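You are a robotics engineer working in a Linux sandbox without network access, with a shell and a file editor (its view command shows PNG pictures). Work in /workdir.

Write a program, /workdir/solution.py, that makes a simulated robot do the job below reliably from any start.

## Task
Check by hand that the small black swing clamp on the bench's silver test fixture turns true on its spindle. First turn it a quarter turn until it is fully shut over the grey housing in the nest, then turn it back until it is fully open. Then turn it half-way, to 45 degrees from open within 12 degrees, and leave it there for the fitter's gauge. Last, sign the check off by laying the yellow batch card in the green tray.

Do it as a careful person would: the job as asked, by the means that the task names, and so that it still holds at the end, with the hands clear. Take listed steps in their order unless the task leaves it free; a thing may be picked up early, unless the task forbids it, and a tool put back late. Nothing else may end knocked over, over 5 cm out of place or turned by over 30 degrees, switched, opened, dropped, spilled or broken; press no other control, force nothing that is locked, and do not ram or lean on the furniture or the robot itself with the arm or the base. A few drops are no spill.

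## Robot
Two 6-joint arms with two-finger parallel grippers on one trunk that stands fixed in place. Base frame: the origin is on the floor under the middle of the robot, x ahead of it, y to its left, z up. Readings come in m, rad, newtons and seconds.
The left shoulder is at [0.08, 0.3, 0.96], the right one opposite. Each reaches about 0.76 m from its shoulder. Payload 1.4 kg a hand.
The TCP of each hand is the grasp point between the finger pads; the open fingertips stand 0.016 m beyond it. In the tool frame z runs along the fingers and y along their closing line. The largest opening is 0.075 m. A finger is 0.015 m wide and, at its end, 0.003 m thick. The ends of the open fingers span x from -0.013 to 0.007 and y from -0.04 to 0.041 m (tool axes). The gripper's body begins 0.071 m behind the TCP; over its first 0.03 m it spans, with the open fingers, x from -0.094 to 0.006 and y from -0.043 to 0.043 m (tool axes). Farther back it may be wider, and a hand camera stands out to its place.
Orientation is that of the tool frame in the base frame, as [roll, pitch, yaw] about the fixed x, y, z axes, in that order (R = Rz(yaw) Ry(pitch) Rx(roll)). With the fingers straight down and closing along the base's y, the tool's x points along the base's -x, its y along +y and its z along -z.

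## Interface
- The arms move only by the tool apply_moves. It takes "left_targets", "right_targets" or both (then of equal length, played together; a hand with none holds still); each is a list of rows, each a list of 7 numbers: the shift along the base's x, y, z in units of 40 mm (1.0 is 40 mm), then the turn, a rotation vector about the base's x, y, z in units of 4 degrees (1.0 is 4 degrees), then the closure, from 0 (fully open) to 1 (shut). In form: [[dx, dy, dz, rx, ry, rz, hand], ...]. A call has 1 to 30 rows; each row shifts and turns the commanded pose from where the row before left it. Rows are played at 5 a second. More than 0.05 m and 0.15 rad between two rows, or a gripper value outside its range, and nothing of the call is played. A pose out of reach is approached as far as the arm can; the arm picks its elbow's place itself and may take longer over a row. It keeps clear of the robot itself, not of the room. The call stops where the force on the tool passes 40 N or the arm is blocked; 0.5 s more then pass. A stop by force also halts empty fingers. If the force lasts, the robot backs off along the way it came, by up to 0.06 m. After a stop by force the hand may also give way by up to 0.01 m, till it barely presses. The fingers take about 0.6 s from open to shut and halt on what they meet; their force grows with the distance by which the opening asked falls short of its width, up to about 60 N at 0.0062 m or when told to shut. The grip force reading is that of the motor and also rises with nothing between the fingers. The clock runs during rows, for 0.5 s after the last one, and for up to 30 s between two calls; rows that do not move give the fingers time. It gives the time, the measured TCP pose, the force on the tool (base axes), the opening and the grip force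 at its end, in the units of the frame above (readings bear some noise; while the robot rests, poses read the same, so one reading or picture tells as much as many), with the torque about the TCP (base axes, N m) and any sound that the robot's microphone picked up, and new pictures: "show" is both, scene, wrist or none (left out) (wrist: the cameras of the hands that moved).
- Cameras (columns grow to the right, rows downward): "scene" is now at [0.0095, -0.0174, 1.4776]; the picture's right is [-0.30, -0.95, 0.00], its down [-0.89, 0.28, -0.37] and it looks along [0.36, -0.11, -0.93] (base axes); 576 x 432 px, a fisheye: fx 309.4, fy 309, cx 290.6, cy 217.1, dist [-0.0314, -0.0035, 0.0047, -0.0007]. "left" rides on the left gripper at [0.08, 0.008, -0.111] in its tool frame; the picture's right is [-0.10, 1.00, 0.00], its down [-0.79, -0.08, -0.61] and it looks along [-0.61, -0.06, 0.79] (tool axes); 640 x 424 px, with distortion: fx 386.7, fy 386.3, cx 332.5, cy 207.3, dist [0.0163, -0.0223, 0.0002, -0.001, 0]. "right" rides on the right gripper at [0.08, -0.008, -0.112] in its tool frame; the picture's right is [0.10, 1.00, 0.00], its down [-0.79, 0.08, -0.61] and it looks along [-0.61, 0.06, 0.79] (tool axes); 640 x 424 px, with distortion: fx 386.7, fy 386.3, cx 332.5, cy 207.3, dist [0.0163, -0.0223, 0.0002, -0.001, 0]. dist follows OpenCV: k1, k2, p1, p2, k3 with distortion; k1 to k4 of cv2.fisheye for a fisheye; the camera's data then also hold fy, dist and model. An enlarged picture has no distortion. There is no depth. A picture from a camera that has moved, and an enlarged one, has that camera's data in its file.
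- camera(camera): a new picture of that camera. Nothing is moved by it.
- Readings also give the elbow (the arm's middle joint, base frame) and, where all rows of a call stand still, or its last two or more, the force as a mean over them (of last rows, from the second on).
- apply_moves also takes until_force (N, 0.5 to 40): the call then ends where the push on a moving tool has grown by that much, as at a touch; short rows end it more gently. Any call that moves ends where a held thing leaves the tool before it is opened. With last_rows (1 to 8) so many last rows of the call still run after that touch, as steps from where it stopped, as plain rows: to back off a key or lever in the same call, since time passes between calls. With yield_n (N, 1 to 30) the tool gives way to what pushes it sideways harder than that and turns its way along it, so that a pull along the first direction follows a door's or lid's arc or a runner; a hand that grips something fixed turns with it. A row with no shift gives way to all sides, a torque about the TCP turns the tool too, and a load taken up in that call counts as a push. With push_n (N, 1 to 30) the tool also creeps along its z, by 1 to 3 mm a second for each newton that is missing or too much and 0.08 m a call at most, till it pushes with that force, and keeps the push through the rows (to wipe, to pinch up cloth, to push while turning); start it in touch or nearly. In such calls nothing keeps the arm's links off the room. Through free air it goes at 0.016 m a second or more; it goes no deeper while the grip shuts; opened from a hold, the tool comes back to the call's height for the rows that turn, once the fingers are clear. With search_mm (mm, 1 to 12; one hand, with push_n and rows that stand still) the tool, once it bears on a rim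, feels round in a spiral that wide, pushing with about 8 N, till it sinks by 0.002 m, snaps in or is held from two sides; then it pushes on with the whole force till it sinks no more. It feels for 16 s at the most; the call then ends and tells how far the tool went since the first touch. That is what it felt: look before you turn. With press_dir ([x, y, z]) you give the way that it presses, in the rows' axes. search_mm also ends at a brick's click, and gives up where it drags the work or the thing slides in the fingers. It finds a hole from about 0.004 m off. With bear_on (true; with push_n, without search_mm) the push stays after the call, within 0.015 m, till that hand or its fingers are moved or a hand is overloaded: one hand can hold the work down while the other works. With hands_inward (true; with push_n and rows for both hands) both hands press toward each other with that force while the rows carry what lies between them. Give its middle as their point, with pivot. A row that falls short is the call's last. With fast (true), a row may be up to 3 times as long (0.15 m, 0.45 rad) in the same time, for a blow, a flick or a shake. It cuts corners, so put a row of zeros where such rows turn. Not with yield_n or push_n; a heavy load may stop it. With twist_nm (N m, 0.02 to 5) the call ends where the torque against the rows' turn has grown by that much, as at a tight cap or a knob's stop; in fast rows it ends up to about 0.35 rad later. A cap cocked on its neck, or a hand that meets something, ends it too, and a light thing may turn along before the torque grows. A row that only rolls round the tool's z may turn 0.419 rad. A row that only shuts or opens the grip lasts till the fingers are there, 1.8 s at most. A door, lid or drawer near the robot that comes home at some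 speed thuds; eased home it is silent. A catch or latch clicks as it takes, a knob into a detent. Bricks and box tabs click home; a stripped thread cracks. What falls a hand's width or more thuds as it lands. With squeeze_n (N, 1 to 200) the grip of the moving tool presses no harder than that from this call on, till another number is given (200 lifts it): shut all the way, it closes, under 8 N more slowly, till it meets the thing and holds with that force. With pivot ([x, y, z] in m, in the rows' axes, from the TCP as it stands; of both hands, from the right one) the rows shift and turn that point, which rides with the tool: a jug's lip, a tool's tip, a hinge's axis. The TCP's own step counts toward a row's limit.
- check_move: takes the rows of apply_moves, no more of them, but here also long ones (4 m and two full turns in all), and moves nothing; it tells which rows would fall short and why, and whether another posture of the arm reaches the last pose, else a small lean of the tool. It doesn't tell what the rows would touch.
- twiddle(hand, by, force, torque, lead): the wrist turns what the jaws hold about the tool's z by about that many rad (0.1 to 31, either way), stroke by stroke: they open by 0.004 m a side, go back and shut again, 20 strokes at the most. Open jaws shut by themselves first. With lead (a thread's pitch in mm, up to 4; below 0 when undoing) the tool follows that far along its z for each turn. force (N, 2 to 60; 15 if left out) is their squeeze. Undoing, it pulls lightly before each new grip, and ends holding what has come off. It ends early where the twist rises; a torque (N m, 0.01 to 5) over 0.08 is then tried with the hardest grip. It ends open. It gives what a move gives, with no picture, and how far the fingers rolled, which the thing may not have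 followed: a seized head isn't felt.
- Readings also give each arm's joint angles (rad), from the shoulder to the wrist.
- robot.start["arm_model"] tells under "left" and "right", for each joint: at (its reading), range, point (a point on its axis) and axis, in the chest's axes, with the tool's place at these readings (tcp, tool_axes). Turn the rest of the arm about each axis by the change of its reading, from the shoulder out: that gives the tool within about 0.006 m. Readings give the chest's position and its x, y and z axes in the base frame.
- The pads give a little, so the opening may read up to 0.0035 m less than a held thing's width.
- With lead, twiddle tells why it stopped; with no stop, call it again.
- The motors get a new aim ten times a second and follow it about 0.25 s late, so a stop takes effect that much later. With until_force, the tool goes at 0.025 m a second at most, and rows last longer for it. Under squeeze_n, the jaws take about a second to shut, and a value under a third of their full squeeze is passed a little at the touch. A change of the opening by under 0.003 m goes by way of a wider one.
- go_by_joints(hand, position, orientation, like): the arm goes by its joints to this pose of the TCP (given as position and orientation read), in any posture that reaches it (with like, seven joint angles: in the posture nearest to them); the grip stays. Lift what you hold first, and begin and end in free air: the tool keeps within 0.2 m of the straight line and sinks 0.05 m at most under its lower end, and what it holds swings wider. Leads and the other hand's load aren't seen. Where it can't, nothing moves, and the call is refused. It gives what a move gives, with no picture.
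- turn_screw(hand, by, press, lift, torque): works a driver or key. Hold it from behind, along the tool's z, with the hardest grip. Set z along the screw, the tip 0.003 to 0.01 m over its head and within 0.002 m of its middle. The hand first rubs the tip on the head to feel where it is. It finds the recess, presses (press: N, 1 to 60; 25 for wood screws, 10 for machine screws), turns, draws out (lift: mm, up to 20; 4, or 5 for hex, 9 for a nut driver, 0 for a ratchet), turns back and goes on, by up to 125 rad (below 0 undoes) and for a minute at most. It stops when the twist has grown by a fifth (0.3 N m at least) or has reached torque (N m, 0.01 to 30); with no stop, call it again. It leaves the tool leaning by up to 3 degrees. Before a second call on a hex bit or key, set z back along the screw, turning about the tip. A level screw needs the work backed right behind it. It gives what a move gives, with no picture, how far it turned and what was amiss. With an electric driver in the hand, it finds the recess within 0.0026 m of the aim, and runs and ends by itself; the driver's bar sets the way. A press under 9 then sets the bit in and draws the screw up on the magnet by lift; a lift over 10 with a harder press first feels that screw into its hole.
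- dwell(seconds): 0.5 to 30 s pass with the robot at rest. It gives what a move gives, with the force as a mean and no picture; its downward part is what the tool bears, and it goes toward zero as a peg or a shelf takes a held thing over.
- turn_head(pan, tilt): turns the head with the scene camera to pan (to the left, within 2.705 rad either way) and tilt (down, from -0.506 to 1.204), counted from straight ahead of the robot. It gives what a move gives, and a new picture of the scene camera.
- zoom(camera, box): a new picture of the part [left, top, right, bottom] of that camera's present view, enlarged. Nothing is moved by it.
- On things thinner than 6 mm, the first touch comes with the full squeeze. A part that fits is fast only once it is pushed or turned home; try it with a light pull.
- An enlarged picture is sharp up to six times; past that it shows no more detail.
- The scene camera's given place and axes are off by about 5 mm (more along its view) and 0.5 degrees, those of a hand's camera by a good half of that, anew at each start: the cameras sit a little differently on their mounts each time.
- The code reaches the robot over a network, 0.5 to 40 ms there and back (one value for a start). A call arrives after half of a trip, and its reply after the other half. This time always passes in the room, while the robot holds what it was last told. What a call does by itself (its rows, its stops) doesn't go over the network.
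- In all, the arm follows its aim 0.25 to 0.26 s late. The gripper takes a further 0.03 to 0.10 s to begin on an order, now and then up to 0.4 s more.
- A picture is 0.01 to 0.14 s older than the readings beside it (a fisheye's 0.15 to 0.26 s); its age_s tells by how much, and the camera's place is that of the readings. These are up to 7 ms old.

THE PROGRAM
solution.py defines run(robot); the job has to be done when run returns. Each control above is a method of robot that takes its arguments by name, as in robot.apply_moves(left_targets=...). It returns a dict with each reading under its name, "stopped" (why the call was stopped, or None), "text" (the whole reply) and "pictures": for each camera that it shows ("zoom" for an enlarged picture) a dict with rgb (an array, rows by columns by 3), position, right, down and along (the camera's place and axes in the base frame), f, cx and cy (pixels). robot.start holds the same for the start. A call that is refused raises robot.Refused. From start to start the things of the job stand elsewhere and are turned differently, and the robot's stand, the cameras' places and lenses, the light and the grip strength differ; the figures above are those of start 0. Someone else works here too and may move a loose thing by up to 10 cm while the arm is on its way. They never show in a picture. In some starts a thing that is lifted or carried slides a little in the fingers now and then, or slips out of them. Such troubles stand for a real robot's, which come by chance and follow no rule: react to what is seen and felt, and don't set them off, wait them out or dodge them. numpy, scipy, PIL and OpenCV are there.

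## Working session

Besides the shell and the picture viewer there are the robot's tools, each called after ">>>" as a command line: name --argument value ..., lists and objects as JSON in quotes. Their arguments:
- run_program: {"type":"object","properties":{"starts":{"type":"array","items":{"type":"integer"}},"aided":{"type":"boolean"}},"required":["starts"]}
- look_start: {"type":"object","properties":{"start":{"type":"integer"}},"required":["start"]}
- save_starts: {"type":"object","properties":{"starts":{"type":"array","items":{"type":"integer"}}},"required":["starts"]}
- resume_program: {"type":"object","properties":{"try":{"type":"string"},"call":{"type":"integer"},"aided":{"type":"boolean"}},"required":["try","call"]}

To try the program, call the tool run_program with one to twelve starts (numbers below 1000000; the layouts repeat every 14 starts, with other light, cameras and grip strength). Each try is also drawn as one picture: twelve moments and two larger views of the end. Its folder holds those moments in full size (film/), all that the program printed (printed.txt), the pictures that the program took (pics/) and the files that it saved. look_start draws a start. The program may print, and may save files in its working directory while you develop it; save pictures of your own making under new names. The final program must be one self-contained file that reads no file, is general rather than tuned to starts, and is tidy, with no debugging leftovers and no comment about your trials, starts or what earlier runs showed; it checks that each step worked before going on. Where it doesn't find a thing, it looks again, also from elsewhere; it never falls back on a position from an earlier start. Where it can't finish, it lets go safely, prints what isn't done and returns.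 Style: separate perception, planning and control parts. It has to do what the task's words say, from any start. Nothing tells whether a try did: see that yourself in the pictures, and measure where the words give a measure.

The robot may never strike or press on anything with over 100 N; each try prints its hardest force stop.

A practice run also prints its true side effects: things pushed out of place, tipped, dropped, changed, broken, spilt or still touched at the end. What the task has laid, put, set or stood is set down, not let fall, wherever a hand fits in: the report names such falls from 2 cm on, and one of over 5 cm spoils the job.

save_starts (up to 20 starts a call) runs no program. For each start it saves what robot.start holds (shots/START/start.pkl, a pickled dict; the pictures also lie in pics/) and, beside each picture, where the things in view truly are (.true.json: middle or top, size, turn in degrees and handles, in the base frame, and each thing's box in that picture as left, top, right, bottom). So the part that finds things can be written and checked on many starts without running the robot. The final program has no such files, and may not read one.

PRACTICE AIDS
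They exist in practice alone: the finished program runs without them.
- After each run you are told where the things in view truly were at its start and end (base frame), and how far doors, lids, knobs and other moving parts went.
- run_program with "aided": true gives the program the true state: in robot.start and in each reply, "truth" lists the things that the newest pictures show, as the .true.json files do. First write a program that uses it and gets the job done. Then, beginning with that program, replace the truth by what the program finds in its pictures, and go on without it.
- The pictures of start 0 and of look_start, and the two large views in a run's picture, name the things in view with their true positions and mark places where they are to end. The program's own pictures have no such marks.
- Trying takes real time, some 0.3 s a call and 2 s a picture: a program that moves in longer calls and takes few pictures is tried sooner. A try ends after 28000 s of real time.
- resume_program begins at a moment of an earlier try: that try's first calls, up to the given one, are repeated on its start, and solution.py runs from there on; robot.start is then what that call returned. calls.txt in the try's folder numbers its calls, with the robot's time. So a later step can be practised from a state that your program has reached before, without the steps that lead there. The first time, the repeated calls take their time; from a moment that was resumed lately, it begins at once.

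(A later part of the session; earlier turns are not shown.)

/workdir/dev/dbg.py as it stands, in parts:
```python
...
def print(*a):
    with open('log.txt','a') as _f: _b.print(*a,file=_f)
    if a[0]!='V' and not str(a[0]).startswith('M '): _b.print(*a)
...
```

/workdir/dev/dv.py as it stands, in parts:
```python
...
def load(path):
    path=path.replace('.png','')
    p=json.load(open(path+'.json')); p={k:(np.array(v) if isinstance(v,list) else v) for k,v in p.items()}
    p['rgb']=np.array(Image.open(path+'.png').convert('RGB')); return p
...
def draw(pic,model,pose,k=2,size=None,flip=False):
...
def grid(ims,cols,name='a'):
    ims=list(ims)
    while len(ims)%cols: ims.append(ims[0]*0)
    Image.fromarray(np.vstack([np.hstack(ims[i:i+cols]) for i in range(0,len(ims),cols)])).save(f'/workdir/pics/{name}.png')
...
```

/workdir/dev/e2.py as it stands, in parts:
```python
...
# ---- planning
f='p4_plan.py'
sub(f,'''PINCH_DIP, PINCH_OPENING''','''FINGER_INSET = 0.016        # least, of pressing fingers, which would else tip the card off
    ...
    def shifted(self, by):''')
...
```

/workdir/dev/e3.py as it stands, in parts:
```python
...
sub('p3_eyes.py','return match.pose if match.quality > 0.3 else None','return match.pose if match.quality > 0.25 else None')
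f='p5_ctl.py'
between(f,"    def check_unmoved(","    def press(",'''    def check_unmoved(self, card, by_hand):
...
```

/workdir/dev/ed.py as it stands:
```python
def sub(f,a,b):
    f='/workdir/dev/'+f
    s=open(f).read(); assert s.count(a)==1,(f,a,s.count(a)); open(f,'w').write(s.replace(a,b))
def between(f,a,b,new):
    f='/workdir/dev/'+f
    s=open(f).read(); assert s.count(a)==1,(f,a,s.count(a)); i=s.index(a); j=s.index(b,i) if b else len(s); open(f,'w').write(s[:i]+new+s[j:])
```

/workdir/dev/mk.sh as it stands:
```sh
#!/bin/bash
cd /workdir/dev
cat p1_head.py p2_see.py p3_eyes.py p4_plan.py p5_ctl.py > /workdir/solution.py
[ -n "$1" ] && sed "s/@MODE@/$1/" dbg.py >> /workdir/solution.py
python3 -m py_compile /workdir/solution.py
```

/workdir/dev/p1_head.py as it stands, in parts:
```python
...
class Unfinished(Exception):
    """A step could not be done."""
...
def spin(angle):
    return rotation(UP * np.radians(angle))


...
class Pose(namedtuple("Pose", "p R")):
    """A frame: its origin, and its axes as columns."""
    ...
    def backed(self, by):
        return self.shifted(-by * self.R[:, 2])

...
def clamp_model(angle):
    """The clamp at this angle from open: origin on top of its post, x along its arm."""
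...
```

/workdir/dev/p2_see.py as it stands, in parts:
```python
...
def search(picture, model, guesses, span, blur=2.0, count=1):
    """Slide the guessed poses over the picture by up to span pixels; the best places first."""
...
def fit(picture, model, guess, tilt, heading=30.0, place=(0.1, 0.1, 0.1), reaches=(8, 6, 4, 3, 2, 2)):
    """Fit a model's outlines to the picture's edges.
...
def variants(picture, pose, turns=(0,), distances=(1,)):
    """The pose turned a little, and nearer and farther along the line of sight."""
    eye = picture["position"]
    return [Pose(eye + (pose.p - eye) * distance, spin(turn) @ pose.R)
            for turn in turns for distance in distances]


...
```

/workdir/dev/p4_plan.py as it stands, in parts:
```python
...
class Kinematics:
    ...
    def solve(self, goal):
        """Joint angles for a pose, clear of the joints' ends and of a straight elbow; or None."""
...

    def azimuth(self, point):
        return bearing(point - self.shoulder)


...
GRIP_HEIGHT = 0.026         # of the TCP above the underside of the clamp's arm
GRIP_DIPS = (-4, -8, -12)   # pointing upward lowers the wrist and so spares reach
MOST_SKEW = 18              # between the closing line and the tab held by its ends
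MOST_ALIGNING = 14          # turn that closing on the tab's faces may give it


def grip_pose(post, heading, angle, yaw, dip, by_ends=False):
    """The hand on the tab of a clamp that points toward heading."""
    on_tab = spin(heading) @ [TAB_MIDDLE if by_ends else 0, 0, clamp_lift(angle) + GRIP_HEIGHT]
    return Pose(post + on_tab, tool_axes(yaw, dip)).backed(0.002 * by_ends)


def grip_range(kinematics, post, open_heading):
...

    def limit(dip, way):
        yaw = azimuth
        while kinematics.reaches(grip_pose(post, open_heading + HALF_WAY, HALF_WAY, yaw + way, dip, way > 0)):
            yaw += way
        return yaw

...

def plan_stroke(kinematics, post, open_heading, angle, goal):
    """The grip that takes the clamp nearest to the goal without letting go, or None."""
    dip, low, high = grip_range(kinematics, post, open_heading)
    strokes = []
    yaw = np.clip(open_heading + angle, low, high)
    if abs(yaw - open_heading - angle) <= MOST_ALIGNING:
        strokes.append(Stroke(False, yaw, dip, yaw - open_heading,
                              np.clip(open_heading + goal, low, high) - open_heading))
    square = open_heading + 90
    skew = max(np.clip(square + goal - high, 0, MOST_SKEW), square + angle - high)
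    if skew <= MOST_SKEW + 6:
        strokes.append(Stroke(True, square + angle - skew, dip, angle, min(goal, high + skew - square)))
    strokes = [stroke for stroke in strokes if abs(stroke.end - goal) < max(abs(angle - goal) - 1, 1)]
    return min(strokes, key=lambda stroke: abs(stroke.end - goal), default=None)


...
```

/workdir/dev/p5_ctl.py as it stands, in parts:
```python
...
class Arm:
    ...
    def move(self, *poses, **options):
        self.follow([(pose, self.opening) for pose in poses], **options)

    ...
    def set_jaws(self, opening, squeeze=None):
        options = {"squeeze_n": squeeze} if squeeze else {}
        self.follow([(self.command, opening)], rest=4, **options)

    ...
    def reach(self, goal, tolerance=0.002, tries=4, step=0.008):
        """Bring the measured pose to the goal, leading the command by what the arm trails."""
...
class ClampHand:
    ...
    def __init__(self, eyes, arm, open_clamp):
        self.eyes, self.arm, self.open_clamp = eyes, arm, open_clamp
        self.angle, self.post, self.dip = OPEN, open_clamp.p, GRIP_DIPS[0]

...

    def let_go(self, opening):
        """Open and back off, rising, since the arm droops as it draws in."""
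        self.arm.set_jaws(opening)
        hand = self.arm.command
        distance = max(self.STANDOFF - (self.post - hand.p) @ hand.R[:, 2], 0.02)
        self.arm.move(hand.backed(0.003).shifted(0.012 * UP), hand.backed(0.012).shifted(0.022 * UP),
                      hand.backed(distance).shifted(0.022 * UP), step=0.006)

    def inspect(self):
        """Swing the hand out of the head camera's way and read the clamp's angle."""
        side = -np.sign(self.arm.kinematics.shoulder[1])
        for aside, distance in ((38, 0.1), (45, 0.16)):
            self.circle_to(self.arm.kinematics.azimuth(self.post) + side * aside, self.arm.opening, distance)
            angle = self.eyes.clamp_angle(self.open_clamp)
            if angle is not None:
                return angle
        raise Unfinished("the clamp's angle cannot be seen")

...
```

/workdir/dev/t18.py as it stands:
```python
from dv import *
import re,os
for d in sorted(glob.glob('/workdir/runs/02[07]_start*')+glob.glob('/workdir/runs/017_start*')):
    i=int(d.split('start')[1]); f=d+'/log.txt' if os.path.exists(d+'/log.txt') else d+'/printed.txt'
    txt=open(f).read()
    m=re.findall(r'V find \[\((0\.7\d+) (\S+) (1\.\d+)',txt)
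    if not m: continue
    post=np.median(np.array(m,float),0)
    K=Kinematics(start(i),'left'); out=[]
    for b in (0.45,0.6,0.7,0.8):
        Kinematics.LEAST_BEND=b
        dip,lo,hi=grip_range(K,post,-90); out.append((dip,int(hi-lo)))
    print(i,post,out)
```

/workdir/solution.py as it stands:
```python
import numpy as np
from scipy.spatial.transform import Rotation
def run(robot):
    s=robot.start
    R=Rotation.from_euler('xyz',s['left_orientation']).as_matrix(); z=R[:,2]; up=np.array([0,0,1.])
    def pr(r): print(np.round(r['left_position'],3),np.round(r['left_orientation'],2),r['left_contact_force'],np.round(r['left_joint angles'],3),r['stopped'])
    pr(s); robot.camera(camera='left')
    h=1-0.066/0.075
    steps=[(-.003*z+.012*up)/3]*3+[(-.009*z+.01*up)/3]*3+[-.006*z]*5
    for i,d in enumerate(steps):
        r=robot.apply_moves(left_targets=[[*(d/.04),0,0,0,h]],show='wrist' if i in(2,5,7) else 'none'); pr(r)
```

```bash
cd /workdir/dev; cat > /tmp/e.py <<'E'
from ed import *
sub('p4_plan.py','''    def azimuth(self, point):''','''    def bend(self, pose):
        """How far the elbow is bent (rad) with the tool at this pose; 0 if it is out of reach."""
        angles = self.solve(pose)
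        return 0 if angles is None else angles[self.ELBOW]

    def azimuth(self, point):''')
sub('p4_plan.py','''GRIP_DIPS = (-4, -8, -12)   # pointing upward lowers the wrist and so spares reach
''','')
sub('p4_plan.py','''MOST_ALIGNING = 14          # turn that closing on the tab's faces may give it
''','''MOST_ALIGNING = 14          # turn that closing on the tab's faces may give it
# Dips of the hand and least bends of the elbow, from the most comfortable to the farthest reaching.
# Pointing upward lowers the wrist; a straighter elbow makes its friction read as a greater force.
GRIP_POSTURES = ((-4, 0.7), (-4, 0.6), (-8, 0.6), (-8, 0.45), (-12, 0.45))
''')
between('p4_plan.py','    def limit(dip, way):','def plan_stroke','''    def limit(dip, bend, way):
        yaw = azimuth
        while kinematics.bend(grip_pose(post, open_heading + HALF_WAY, HALF_WAY, yaw + way, dip, way > 0)) >= bend:
            yaw += way
        return yaw

    for dip, bend in GRIP_POSTURES:
        low, high = limit(dip, bend, -1), limit(dip, bend, 1)
        if high - low >= 77:
            break
    return dip, low, high


''')
sub('p5_ctl.py','open_clamp.p, GRIP_DIPS[0]','open_clamp.p, GRIP_POSTURES[0][0]')
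between('p5_ctl.py','    def let_go(self','    def inspect(self','''    def let_go(self, opening):
        """Open and back off, rising, since the arm droops as it draws in."""
        arm, height = self.arm, self.arm.command.p[2] + 0.022
        for _ in range(4):
            with suppress(Setback):
                arm.set_jaws(opening)
                hand, rise = arm.command, UP * (height - arm.command.p[2])
                distance = max(self.STANDOFF - (self.post - hand.p) @ hand.R[:, 2], 0.02)
                arm.move(hand.backed(0.006).shifted(rise / 2), hand.backed(0.014).shifted(rise),
                         hand.backed(distance).shifted(rise), step=0.006)
                return
        raise Unfinished("the hand does not come free of the clamp")

''')
E
PYTHONPATH=. python3 /tmp/e.py; sed -i 's/for b in (0.45,0.6,0.7,0.8)/for b in (0.45,)/' t18.py; python3 t18.py | tr '\n' ';'; cd ../runs; for s in 21 49 68; do grep -B7 -A3 "Trying again: the hand's" 027_start$s/log.txt | cut -c1-170; echo; done
```

```text
1 [0.753  0.249  1.0335] [(-4, 81)];2 [0.738  0.198  1.0585] [(-4, 78)];4 [0.746 0.301 1.038] [(-4, 83)];5 [0.756 0.198 1.027] [(-8, 79)];6 [0.735  0.3015 1.058 ] [(-4, 87)];7 [0.733 0.303 1.066] [(-4, 86)];13 [0.7375 0.301  1.053 ] [(-4, 86)];5 [0.756  0.1985 1.029 ] [(-8, 78)];8 [0.752 0.201 1.033] [(-4, 77)];9 [0.735 0.2   1.061] [(-4, 80)];16 [0.738  0.198  1.0585] [(-4, 77)];21 [0.732 0.303 1.065] [(-4, 88)];25 [0.7465 0.2005 1.043 ] [(-4, 80)];38 [0.729  0.2485 1.081 ] [(-4, 83)];41 [0.737 0.301 1.055] [(-4, 86)];49 [0.731 0.303 1.065] [(-4, 88)];60 [0.746  0.3    1.0395] [(-4, 82)];68 [0.754 0.151 1.031] [(-8, 77)];M 62 l circle_to<take_hold [0.661, 0.338, 1.091] yaw-24 e [1, 1, -5] F [4, 2, 0] Tz -0.06 w 0.0402 el1.61     ang 66.1
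M 64 l take_hold<turn_to [0.676, 0.329, 1.079] yaw-24 e [-2, 0, -2] F [-6, 0, 0] Tz -0.04 w 0.0402 el1.57     ang 66.1
V find [(0.756 0.289 1.077 h-22.4 t7.0) [-5.5, -1.8, 4.9] 0.676] q [0.47, 0.69, 0.34] cpu0.5
M 66 l reach<take_hold [0.712, 0.309, 1.11] yaw-24 e [-2, 1, 5] F [-7, -1, 0] Tz -0.07 w 0.0402 el1.31     ang 66.1
M 67 l reach<take_hold [0.713, 0.308, 1.106] yaw-24 e [-1, 1, 7] F [-3, -1, 0] Tz -0.03 w 0.0402 el1.31     ang 66.1
V find [None [-5.5, -1.8, 4.9] 0.676] q [0.31, 0.88, 0.47] cpu0.5
V find [None [-5.5, -1.8, 4.9] 0.676] q [0.32, 0.88, 0.47] cpu0.4
Trying again: the hand's camera does not see the clamp
M 70 l set_jaws<let_go [0.713, 0.308, 1.106] yaw-24 e [-1, 1, 7] F [-4, 0, 0] Tz -0.04 w 0.0402 el1.31     ang 66.1
M 72 l let_go<turn_to [0.682, 0.323, 1.111] yaw-24 e [5, -1, -7] F [5, 1, 1] Tz 0.04 w 0.0402 el1.45     ang 66.1
M 74 l circle_to<inspect [0.678, 0.349, 1.112] yaw-39 e [0, -2, 4] F [-6, -3, -1] Tz 0.05 w 0.0402 el1.25     ang 66.1

M 63 l circle_to<take_hold [0.659, 0.333, 1.091] yaw-20 e [3, 1, -6] F [6, 1, 1] Tz -0.07 w 0.0396 el1.67     ang 70.6
M 65 l take_hold<turn_to [0.672, 0.326, 1.082] yaw-20 e [-3, 1, 2] F [-6, 0, 0] Tz -0.01 w 0.0396 el1.64     ang 70.6
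V find [(0.750 0.293 1.074 h-18.8 t5.1) [2.8, 0.6, -2.2] 0.638] q [0.19, 0.68, 0.35] cpu0.5
M 67 l reach<take_hold [0.706, 0.309, 1.105] yaw-20 e [-2, 1, 6] F [-10, 0, -1] Tz -0.05 w 0.0396 el1.40     ang 70.6
M 68 l reach<take_hold [0.706, 0.31, 1.105] yaw-19 e [-1, 1, 11] F [1, 1, 2] Tz -0.08 w 0.0396 el1.40     ang 70.6
V find [None [2.8, 0.6, -2.2] 0.638] q [0.44, 0.83, 0.82] cpu0.4
V find [None [2.8, 0.6, -2.2] 0.638] q [0.43, 0.84, 0.85] cpu0.5
Trying again: the hand's camera does not see the clamp
M 70 l set_jaws<let_go [0.706, 0.31, 1.105] yaw-19 e [-1, 1, 11] F [1, 2, 2] Tz -0.03 w 0.0396 el1.40     ang 70.6
M 73 l let_go<turn_to [0.672, 0.32, 1.106] yaw-19 e [4, -1, -8] F [6, 1, 0] Tz 0.02 w 0.0396 el1.57     ang 70.6
M 75 l circle_to<inspect [0.671, 0.354, 1.109] yaw-38 e [-2, -2, 4] F [-8, -2, -2] Tz 0.03 w 0.0396 el1.31     ang 70.6

M 120 l circle_to<take_hold [0.676, 0.12, 1.063] yaw26 e [-2, 1, 5] F [-10, 6, 0] Tz -0.04 w 0.0657 el1.27     ang 36.5
M 121 l take_hold<turn_to [0.694, 0.12, 1.049] yaw27 e [-4, 0, 6] F [-6, 2, 0] Tz 0.07 w 0.0657 el1.16     ang 36.5
V find [(0.759 0.156 1.036 h-55.2 t5.7) [0.0, 0.7, -2.3] 0.660] q [0.29, 0.71, 0.45] cpu0.4
M 123 l reach<take_hold [0.72, 0.127, 1.064] yaw26 e [-4, -1, 8] F [-8, 3, 0] Tz 0.04 w 0.0657 el0.95     ang 36.5
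M 124 l reach<take_hold [0.72, 0.127, 1.063] yaw26 e [-4, -2, 9] F [-9, 4, 0] Tz 0.06 w 0.0657 el0.95     ang 36.5
V find [None [0.0, 0.7, -2.3] 0.660] q [0.24, 0.72, 0.71] cpu0.5
V find [None [0.0, 0.7, -2.3] 0.660] q [0.18, 0.73, 0.7] cpu0.4
Trying again: the hand's camera does not see the clamp
M 126 l set_jaws<let_go [0.72, 0.127, 1.064] yaw26 e [-4, -2, 9] F [-4, 1, 1] Tz 0.01 w 0.0657 el0.95     ang 36.5
M 129 l let_go<turn_to [0.688, 0.11, 1.063] yaw26 e [3, 0, -7] F [6, -4, 0] Tz -0.07 w 0.0657 el1.15     ang 36.5
M 133 l circle_to<inspect [0.693, 0.23, 1.07] yaw-49 e [-2, -2, 7] F [-5, 0, 0] Tz 0.03 w 0.0657 el1.29     ang 36.5
```

```bash
cd /workdir/dev; ls ../runs/027_start21/pics | grep left.png | tr '\n' ' '; echo; grep "V find " ../runs/027_start21/log.txt | cut -c1-120; cat ../runs/027_start21/pics/0$(ls ../runs/027_start21/pics | grep left.json | sed -n 6p | cut -c2-) | head -c 700
```

```text
000_left.png 018_left.png 020_left.png 024_left.png 027_left.png 044_left.png 048_left.png 049_left.png 058_left.png 061_left.png 084_left.png 087_left.png 103_left.png 105_left.png 123_left.png 127_left.png 148_left.png 150_left.png 153_left.png 161_left.png 163_left.png 165_left.png 194_left.png 206_left.png 210_left.png 
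V find [(0.730 0.300 1.066 h-89.6 t3.7) [-5.5, -1.8, 4.9] 0.676] q [0.23, 0.92, 0.48] cpu0.5
V find [(0.732 0.303 1.066 h-89.6 t3.8) [-5.5, -1.8, 4.9] 0.676] q [0.22, 0.94, 0.5] cpu0.6
V find [(0.737 0.302 1.066 h-89.9 t5.6) [-5.5, -1.8, 4.9] 0.676] q [0.24, 0.82, 0.47] cpu0.6
V find [(0.738 0.302 1.065 h-90.6 t5.8) [-5.5, -1.8, 4.9] 0.676] q [0.33, 0.8, 0.8] cpu0.4
V find [(0.756 0.289 1.077 h-22.4 t7.0) [-5.5, -1.8, 4.9] 0.676] q [0.47, 0.69, 0.34] cpu0.5
V find [None [-5.5, -1.8, 4.9] 0.676] q [0.31, 0.88, 0.47] cpu0.5
V find [None [-5.5, -1.8, 4.9] 0.676] q [0.32, 0.88, 0.47] cpu0.4
V find [(0.736 0.301 1.062 h-23.6 t6.1) [-5.5, -1.8, 4.9] 0.676] q [0.41, 0.76, 0.54] cpu0.5
V find [(0.735 0.305 1.062 h-23.0 t6.4) [-5.5, -1.8, 4.9] 0.676] q [0.4, 0.82, 0.44] cpu0.4
V find [(0.714 0.304 1.055 h2.6 t4.5) [-5.5, -1.8, 4.9] 0.676] q [0.25, 0.82, 0.45] cpu0.4
V find [(0.714 0.303 1.055 h-3.0 t6.8) [-5.5, -1.8, 4.9] 0.676] q [0.25, 0.88, 0.36] cpu0.4
V find [(0.726 0.304 1.057 h-45.9 t3.1) [-5.5, -1.8, 4.9] 0.676] q [0.36, 0.9, 0.39] cpu0.4
V find [(0.727 0.304 1.057 h-45.5 t2.6) [-5.5, -1.8, 4.9] 0.676] q [0.38, 0.89, 0.89] cpu0.3
V find [(0.732 0.302 1.066 h-89.8 t3.8) [-5.5, -1.8, 4.9] 0.676] q [0.22, 0.94, 0.38] cpu0.4
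V find [(0.733 0.304 1.065 h-89.5 t3.8) [-5.5, -1.8, 4.9] 0.676] q [0.23, 0.91, 0.45] cpu0.4
V find [(0.522 0.170 0.869 h176.0 t0.1) [-5.5, -1.8, 4.9] 0.676] q [0.43, 0.49] cpu0.4
V find [(0.533 0.172 0.866 h173.9 t0.7) [-5.5, -1.8, 4.9] 0.676] q [0.66, 0.66] cpu0.3
V find [(0.501 0.186 0.882 h-3.6 t3.7) [-5.5, -1.8, 4.9] 0.676] q [1.0, 0.76] cpu0.3
V find [(0.500 0.187 0.881 h-3.4 t3.6) [-5.5, -1.8, 4.9] 0.676] q [1.0, 1.0] cpu0.2
V find [(0.341 0.173 0.888 h0.6 t0.5) [-5.5, -1.8, 4.9] 0.676] q [0.55, 0.86, 0.51] cpu0.3
{"position": [0.5832, 0.3777, 0.9931], "right": [0.4019, 0.9118, 0.0849], "down": [-0.6313, 0.2087, 0.747], "along": [0.6633, -0.3538, 0.6594], "f": 386.7, "cx": 332.5, "cy": 207.3, "fy": 386.3, "dist": [0.0163, -0.0223, 0.0002, -0.001, 0], "model": "radial", "age_s": 0.019}
```

```bash
cd /workdir/dev; cat > t19.py <<'E'
from dv import *
import re,time
ims=[]
def sightings(run):
    d='/workdir/runs/'+run
    pics=sorted(glob.glob(d+'/pics/*_left.png'))[1:]
    ang=0; out=[]; last=None
    for l in open(d+'/log.txt'):
        m=re.search(r'ang (\S+)',l)
        if l.startswith('M') and m: ang=float(m[1])
        if l.startswith('V find_clamp'): last=np.array(l.split('(')[1].split()[:3],float)
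        if l.startswith('V plan_pick'): break
        if l.startswith('V find '):
            m=re.match(r'V find \[\((\S+) (\S+) (\S+)',l)
            out.append((pics[len(out)],last,ang,m and np.array(m.groups(),float),l.split(' q ')[1].split('cpu')[0]))
            if m: last=np.array(m.groups(),float)
    return out
if __name__=='__main__':
  for run,ks in (('027_start21',(4,)),('027_start49',(4,)),('027_start68',(8,))):
    S=sightings(run)
    for k in ks:
        f,last,ang,got,q=S[k]; pic=load(f); model=clamp_model(ang); ex=Pose(last,spin(ang-90))
        span=min(int(pic['f']*0.03/np.linalg.norm(ex.p-pic['position'])),140)
        print(run,f[-12:],last,got,q)
        for dist in (0.9,0.95,1,1.05,1.1):
            g=search(pic,model,variants(pic,ex,(-8,0,8),(dist,)),span,blur=2.5)[0]
            m=fit(pic,model,g,tilt=4,reaches=(10,8,6,4,3,2,2)); print('  ',dist,np.round(g.p,3),np.round(m.pose.p,3),round(m.quality,2),round(m.pose.tilt,1))
            if dist in(0.9,1,1.1): ims.append(draw(pic,model,m.pose,2,(420,420),True))
  grid(ims,3)
E
python3 t19.py
```

```text
027_start21 044_left.png [0.738 0.302 1.065] [0.756 0.289 1.077] [0.47, 0.69, 0.34] 
   0.9 [0.72  0.304 1.058] [0.738 0.298 1.067] 0.87 6.4
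   0.95 [0.727 0.3   1.062] [0.737 0.298 1.067] 0.89 6.0
   1 [0.734 0.297 1.066] [0.737 0.299 1.066] 0.87 5.6
   1.05 [0.741 0.293 1.07 ] [0.757 0.286 1.081] 0.69 6.2
   1.1 [0.749 0.289 1.074] [0.761 0.285 1.083] 0.82 7.9
027_start49 044_left.png [0.736 0.303 1.065] [0.75  0.293 1.074] [0.19, 0.68, 0.35] 
   0.9 [0.721 0.305 1.055] [0.73  0.304 1.059] 0.98 5.6
   0.95 [0.729 0.302 1.059] [0.731 0.304 1.059] 0.93 5.6
   1 [0.736 0.299 1.063] [0.749 0.295 1.071] 0.7 5.4
   1.05 [0.744 0.295 1.066] [0.749 0.294 1.071] 0.68 5.3
   1.1 [0.75  0.292 1.072] [0.749 0.294 1.071] 0.7 5.5
027_start68 082_left.png [0.754 0.155 1.029] [0.759 0.156 1.036] [0.29, 0.71, 0.45] 
   0.9 [0.736 0.148 1.024] [0.757 0.156 1.036] 0.7 5.7
   0.95 [0.744 0.152 1.027] [0.757 0.156 1.036] 0.72 5.7
   1 [0.752 0.154 1.031] [0.757 0.156 1.036] 0.71 5.7
   1.05 [0.76  0.156 1.035] [0.757 0.156 1.036] 0.71 5.7
   1.1 [0.766 0.159 1.04 ] [0.757 0.156 1.036] 0.71 5.7
```

View /workdir/pics/a.png

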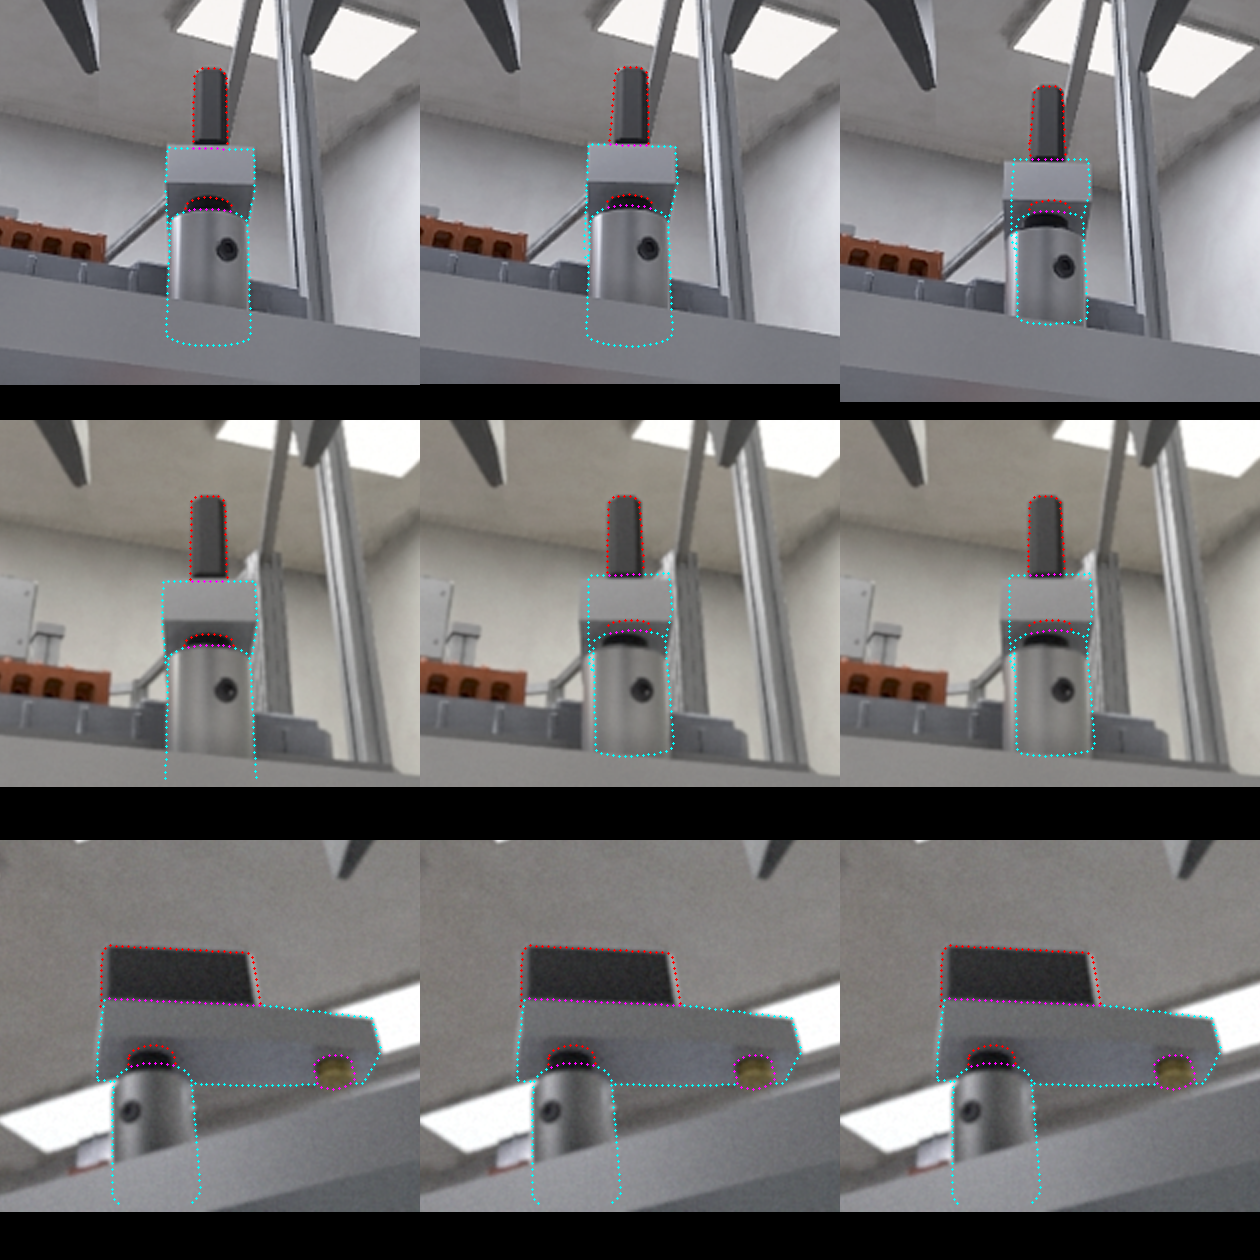

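```bash
cd /workdir/dev; cat > t20.py <<'E'
from t19 import *
from multiprocessing import Pool
def job(a):
    run,k,(f,last,ang,got,q)=a
    pic=load(f); model=clamp_model(ang); ex=Pose(last,spin(ang-90))
    span=min(int(pic['f']*(0.06 if k==0 else 0.03)/np.linalg.norm(ex.p-pic['position'])),140)
    ms=[fit(pic,model,g,tilt=4,reaches=(10,8,6,4,3,2,2)) for dist in (0.9,0.95,1,1.05,1.1) for g in search(pic,model,variants(pic,ex,(-8,0,8),(dist,)),span,blur=2.5)]
    ms=[m for m in ms if m.pose.tilt<12]
    b=max(ms,key=lambda m:m.quality)
    along=[(int(round((m.pose.p-b.pose.p)@pic['along']*1e3)),round(float(m.quality),2)) for m in ms if np.linalg.norm(m.pose.p-b.pose.p)>.005]
    return run,k,int(ang),np.round(b.pose.p,3).tolist(),round(float(b.quality),2),got is not None and np.round(got,3).tolist(),along,draw(pic,model,b.pose,2,(420,420),True)
jobs=[(r,k,s) for r in ['027_start%d'%i for i in(21,49,68,16,25,60,41)] for k,s in enumerate(sightings(r))]
with Pool(8) as P: R=P.map(job,jobs)
for r in R:
    if r[6] or r[0].endswith('68') or r[4]<.72: print(*r[:7])
grid([r[7] for r in R if r[0].endswith('68')][6:12],3)
E
nproc; python3 t20.py
```

```text
2
027_start21 4 66 [0.737, 0.298, 1.067] 0.89 [0.756, 0.289, 1.077] [(27, 0.69), (31, 0.82)]
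027_start21 7 66 [0.738, 0.298, 1.068] 0.78 [0.736, 0.301, 1.062] [(31, 0.68), (32, 0.68)]
027_start21 10 90 [0.719, 0.301, 1.061] 0.88 [0.714, 0.303, 1.055] [(-22, 0.42), (1, 0.51)]
027_start21 11 43 [0.731, 0.306, 1.063] 0.9 [0.726, 0.304, 1.057] [(-36, 0.37)]
027_start49 4 70 [0.73, 0.304, 1.059] 0.98 [0.75, 0.293, 1.074] [(23, 0.7), (24, 0.68), (24, 0.7)]
027_start49 9 90 [0.72, 0.303, 1.058] 0.95 [0.727, 0.302, 1.063] [(8, 0.8), (8, 0.77), (8, 0.83)]
027_start68 0 0 [0.756, 0.149, 1.028] 0.83 [0.759, 0.148, 1.028] []
027_start68 1 0 [0.752, 0.152, 1.03] 0.84 [0.754, 0.15, 1.03] []
027_start68 2 0 [0.752, 0.152, 1.03] 0.85 [0.753, 0.151, 1.03] []
027_start68 3 0 [0.756, 0.151, 1.034] 0.73 [0.758, 0.15, 1.034] []
027_start68 4 41 [0.749, 0.155, 1.03] 0.93 [0.752, 0.15, 1.032] []
027_start68 5 41 [0.75, 0.154, 1.032] 0.87 [0.751, 0.151, 1.033] []
027_start68 6 90 [0.756, 0.155, 1.03] 0.85 [0.758, 0.154, 1.03] []
027_start68 7 90 [0.751, 0.156, 1.029] 0.84 [0.754, 0.155, 1.029] []
027_start68 8 36 [0.757, 0.156, 1.036] 0.72 [0.759, 0.156, 1.036] []
027_start68 9 36 [0.754, 0.157, 1.035] 0.75 False [(-10, 0.74), (-10, 0.73), (-10, 0.74)]
027_start68 10 36 [0.747, 0.153, 1.03] 0.75 False [(9, 0.74), (9, 0.73), (9, 0.73), (9, 0.75)]
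027_start68 11 36 [0.76, 0.157, 1.038] 0.73 [0.763, 0.157, 1.039] []
027_start68 12 36 [0.758, 0.157, 1.038] 0.67 [0.76, 0.157, 1.038] []
027_start68 13 0 [0.752, 0.152, 1.03] 0.82 [0.754, 0.151, 1.03] []
027_start68 14 0 [0.752, 0.153, 1.031] 0.77 [0.754, 0.151, 1.031] []
027_start16 4 54 [0.738, 0.196, 1.06] 0.88 [0.738, 0.196, 1.057] [(-8, 0.71), (24, 0.79)]
027_start25 4 55 [0.745, 0.199, 1.04] 0.88 [0.744, 0.202, 1.04] [(33, 0.59), (32, 0.59), (31, 0.81)]
027_start41 5 65 [0.742, 0.3, 1.056] 0.89 [0.738, 0.301, 1.054] [(-9, 0.85), (-10, 0.87)]
027_start41 7 90 [0.741, 0.302, 1.056] 0.78 [0.736, 0.301, 1.054] [(-9, 0.47)]
```

View /workdir/pics/a.png

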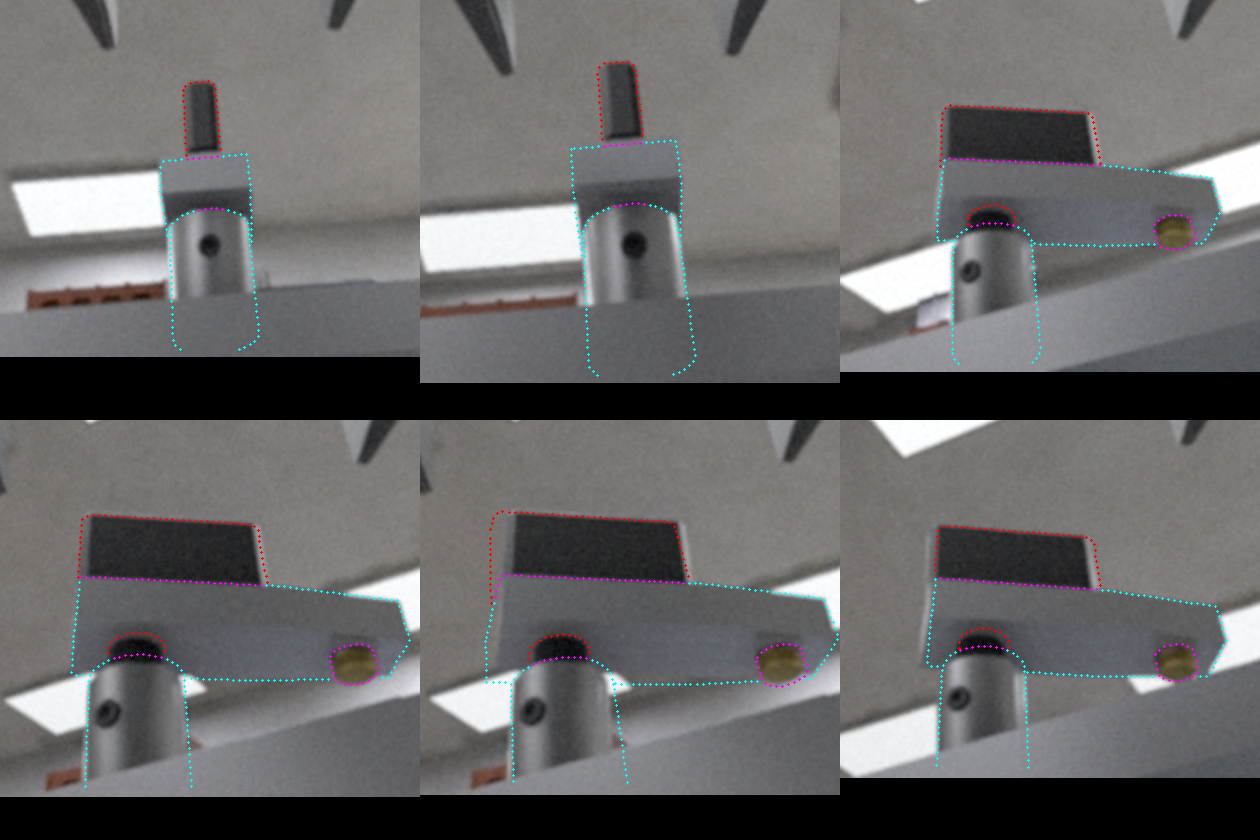

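```bash
cd /workdir/dev; cat > /tmp/e.py <<'E'
from ed import *
between('p3_eyes.py','        guesses = variants(picture, expected, (-8, 0, 8), (0.9','        likely = [','''        guesses = [guess for distance in (0.9, 0.95, 1, 1.05, 1.1) for guess in
                   search(picture, model, variants(picture, expected, (-8, 0, 8), (distance,)), span, blur=2.5)]
        matches = [fit(picture, model, guess, tilt=4, reaches=(10, 8, 6, 4, 3, 2, 2)) for guess in guesses]
''')
E
PYTHONPATH=. python3 /tmp/e.py; ./mk.sh all; cd ../runs; grep -v "^M.*\(drag\|press\)" 027_start16/log.txt | grep -v card_near | sed -n '/clamp stands at 43/,$p' | cut -c1-190 | grep -v "^M.*\(travel\|reach\)" | head -70
```

```text
The clamp stands at 43 degrees from open.
V tray (0.457 -0.336 0.869 h158.6 t0.2) q [0.99, 0.99, 0.99] cpu0.2
V survey [(0.544 -0.016 0.866 h58.6 t0.0) (0.457 -0.336 0.869 h158.6 t0.2) (0.328 -0.016 0.866 h0.0 t0.0)] q [0.99, 0.99, 0.99] cpu0.6
V plan_lay [None [0.017, 0.056] 54.620] q [] cpu1.1
V plan_pick [inf None] q [] cpu1.1
V plan_lay [[[0.415, -0.292, 0.934] -69.128 0.022] [-0.026, 0.053] -62.620] q [] cpu0.8
V plan_pick [0.152 [[-0.188, 0.0, 0.0]]] q [] cpu0.8
M 213 r slide [0.562, -0.023, 0.924] yaw34 e [-1, -1, -5] F [3, 3, -1] Tz -0.04 w 0.0171 el0.86     card [0.534, -0.011, 0.88] -122.0 0
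V find [(0.538 -0.008 0.887 h60.6 t3.2) [6.2, -6.3, -4.7] 0.673] q [0.8, 0.96] cpu0.3
V find [(0.537 -0.006 0.887 h60.8 t3.2) [6.2, -6.3, -4.7] 0.673] q [0.92, 0.8] cpu0.3
M 232 r slide [0.333, -0.01, 0.903] yaw34 e [0, 0, -2] F [2, 1, -1] Tz 0.06 w 0.0009 el2.03     card [0.506, -0.011, 0.88] -122.0 0
M 234 r slide [0.333, -0.011, 0.949] yaw34 e [0, -1, -6] F [1, 0, -2] Tz 0.04 w 0.0009 el1.90     card [0.506, -0.011, 0.88] -122.0 0
M 235 r rest [0.333, -0.01, 0.997] yaw34 e [0, 0, -7] F [0, 0, -2] Tz -0.01 w 0.0009 el1.72     card [0.506, -0.011, 0.88] -122.0 0
V tray (0.457 -0.336 0.869 h158.7 t0.2) q [0.98, 0.95, 0.94] cpu0.2
V survey [(0.516 -0.017 0.866 h58.4 t0.0) (0.457 -0.336 0.869 h158.7 t0.2) (0.328 -0.017 0.866 h0.0 t0.0)] q [0.98, 0.95, 0.94] cpu0.6
V plan_lay [None [0.017, 0.056] 54.388] q [] cpu1.0
V plan_pick [inf None] q [] cpu1.0
V plan_lay [[[0.424, -0.296, 0.935] -69.151 0.022] [-0.026, 0.053] -62.388] q [] cpu0.8
V plan_pick [0.124 [[-0.16, 0.0, 0.0]]] q [] cpu0.8
M 254 r slide [0.537, -0.022, 0.925] yaw35 e [2, -1, -5] F [-6, -4, -3] Tz 0.02 w 0.0198 el0.83     card [0.506, -0.011, 0.88] -122.0 0
V find [(0.509 -0.007 0.886 h60.3 t3.4) [6.2, -6.3, -4.7] 0.673] q [0.77, 0.95] cpu0.3
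V find [(0.508 -0.006 0.886 h60.3 t3.4) [6.2, -6.3, -4.7] 0.673] q [0.9, 0.78] cpu0.2
M 273 r slide [0.331, -0.007, 0.902] yaw34 e [1, 0, 1] F [-3, -4, -1] Tz 0.03 w 0.0 el1.95     card [0.453, -0.012, 0.88] -122.0 0
M 275 r slide [0.331, -0.008, 0.944] yaw34 e [1, -1, -7] F [0, 0, -4] Tz 0.02 w 0.0 el1.80     card [0.453, -0.012, 0.88] -122.0 0
M 276 r rest [0.332, -0.008, 0.999] yaw34 e [2, -1, -5] F [0, 0, -2] Tz -0.05 w 0.0 el1.60     card [0.453, -0.012, 0.88] -122.0 0
V tray (0.456 -0.336 0.869 h158.7 t0.2) q [0.98, 0.91, 0.98] cpu0.3
V survey [(0.462 -0.018 0.866 h58.2 t0.0) (0.456 -0.336 0.869 h158.7 t0.2) (0.328 -0.018 0.866 h0.0 t0.0)] q [0.98, 0.91, 0.98] cpu0.9
V plan_lay [None [0.017, 0.056] 54.220] q [] cpu1.3
V plan_pick [inf None] q [] cpu1.3
V plan_lay [[[0.424, -0.296, 0.935] -69.158 0.022] [-0.026, 0.053] -62.220] q [] cpu0.9
V plan_pick [0.070 [[-0.107, 0.0, 0.0]]] q [] cpu1.0
M 295 r slide [0.486, -0.02, 0.933] yaw37 e [1, 1, 2] F [8, 5, 2] Tz 0.05 w 0.0109 el0.78     card [0.453, -0.012, 0.88] -122.0 0
V find [(0.455 -0.004 0.883 h59.9 t3.6) [6.2, -6.3, -4.7] 0.673] q [0.96, 0.75] cpu0.3
V find [(0.454 -0.005 0.883 h59.7 t3.7) [6.2, -6.3, -4.7] 0.673] q [0.88, 0.88] cpu0.3
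M 311 r slide [0.332, -0.002, 0.899] yaw36 e [1, 0, 2] F [-3, -4, 0] Tz -0.02 w 0.0008 el1.71     card [0.383, -0.015, 0.88] -122.0 0
M 313 r slide [0.33, -0.002, 0.941] yaw35 e [0, -1, -6] F [0, 0, -3] Tz -0.02 w 0.0008 el1.56     card [0.383, -0.015, 0.88] -122.0 0
M 314 r rest [0.332, -0.002, 1.001] yaw36 e [1, 0, -3] F [-2, -2, -3] Tz 0.02 w 0.0008 el1.33     card [0.383, -0.015, 0.88] -122.0 0
V tray (0.456 -0.336 0.869 h158.8 t0.2) q [0.99, 0.99, 0.99] cpu0.3
V survey [(0.391 -0.020 0.867 h58.0 t0.0) (0.456 -0.336 0.869 h158.8 t0.2) (0.327 -0.020 0.867 h0.0 t0.0)] q [0.99, 0.99, 0.99] cpu0.8
V plan_lay [None [0.017, 0.056] 54.013] q [] cpu1.1
V plan_pick [inf None] q [] cpu1.1
V plan_lay [[[0.42, -0.294, 0.935] -69.146 0.022] [-0.026, 0.053] -62.013] q [] cpu0.8
V plan_pick [-0.000 [[-0.036, 0.0, 0.0]]] q [] cpu0.9
M 332 l slide [0.398, -0.018, 0.928] yaw-47 e [1, 0, -5] F [1, -2, -1] Tz 0.03 w 0.0231 el1.02     card [0.383, -0.015, 0.88] -122.0 0
V find [(0.383 -0.024 0.883 h56.5 t2.3) [-2.6, -0.4, 0.6] 0.678] q [0.99, 0.58] cpu0.2
V find [(0.381 -0.025 0.883 h56.4 t2.3) [-2.6, -0.4, 0.6] 0.678] q [0.97, 0.97] cpu0.3
M 343 l slide [0.332, -0.025, 0.904] yaw-43 e [2, -1, 3] F [-4, 4, -1] Tz 0.05 w 0.0 el1.48     card [0.355, -0.015, 0.88] -122.0 0
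M 345 l slide [0.332, -0.024, 0.945] yaw-43 e [1, 1, -6] F [0, 0, -2] Tz -0.01 w 0.0 el1.31     card [0.355, -0.015, 0.88] -122.0 0
M 346 l rest [0.333, -0.023, 1.005] yaw-43 e [2, 2, 1] F [-4, 5, -3] Tz 0.01 w 0.0 el1.05     card [0.355, -0.015, 0.88] -122.0 0
V tray (0.457 -0.336 0.869 h158.7 t0.2) q [0.97, 0.97, 0.98] cpu0.3
V survey [(0.361 -0.020 0.871 h58.2 t0.0) (0.457 -0.336 0.869 h158.7 t0.2) (0.325 -0.020 0.871 h0.0 t0.0)] q [0.97, 0.97, 0.98] cpu0.8
V plan_lay [None [0.017, 0.056] 54.214] q [] cpu1.2
V plan_pick [inf None] q [] cpu1.2
V plan_lay [[[0.424, -0.296, 0.935] -69.178 0.022] [-0.026, 0.053] -62.214] q [] cpu0.9
V plan_pick [-0.028 [[-0.008, 0.0, 0.0]]] q [] cpu0.9
M 365 l slide [0.36, -0.019, 0.934] yaw-50 e [0, -2, -2] F [6, -7, 1] Tz -0.05 w 0.0196 el1.22     card [0.355, -0.015, 0.88] -122.0 0
V find [(0.354 -0.026 0.884 h56.8 t2.3) [-2.6, -0.4, 0.6] 0.678] q [0.98, 0.98] cpu0.3
V find [(0.353 -0.026 0.884 h56.8 t2.3) [-2.6, -0.4, 0.6] 0.678] q [0.96, 0.59] cpu0.3
M 376 l slide [0.345, -0.024, 0.901] yaw-44 e [2, 1, 6] F [-7, 6, 0] Tz 0.0 w 0.0 el1.44     card [0.348, -0.017, 0.88] -122.0 0
M 378 l slide [0.345, -0.025, 0.946] yaw-44 e [2, 0, 1] F [-2, 3, -2] Tz -0.01 w 0.0 el1.26     card [0.348, -0.017, 0.88] -122.0 0
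M 379 l rest [0.346, -0.025, 1.006] yaw-44 e [3, 0, 2] F [-2, 1, -1] Tz -0.02 w 0.0 el0.97     card [0.348, -0.017, 0.88] -122.0 0
V tray (0.456 -0.336 0.869 h158.6 t0.2) q [0.99, 0.98, 0.98] cpu0.3
V survey [(0.353 -0.022 0.873 h58.2 t0.0) (0.456 -0.336 0.869 h158.6 t0.2) (0.325 -0.022 0.873 h-0.8 t0.0)] q [0.99, 0.98, 0.98] cpu0.8
V plan_lay [None [0.017, 0.057] 54.999] q [] cpu1.2
V plan_pick [inf None] q [] cpu1.2
V plan_lay [[[0.424, -0.296, 0.935] -69.132 0.022] [-0.027, 0.053] -62.999] q [] cpu0.9
V plan_pick [-0.086 []] q [] cpu0.9
M 398 r pinch<transfer [0.268, -0.042, 0.942] yaw-5 e [2, 3, 3] F [-1, 1, 2] Tz 0.01 w 0.0499 el2.09     card [0.348, -0.017, 0.88] -122.0 0
V find [(0.338 -0.011 0.867 h58.6 t3.6) [6.2, -6.3, -4.7] 0.673] q [0.41, 0.89, 0.72] cpu0.4
V hand_near (0.263 -0.043 0.880 h-94.7 t64.7) q [0.36] cpu0.1
```

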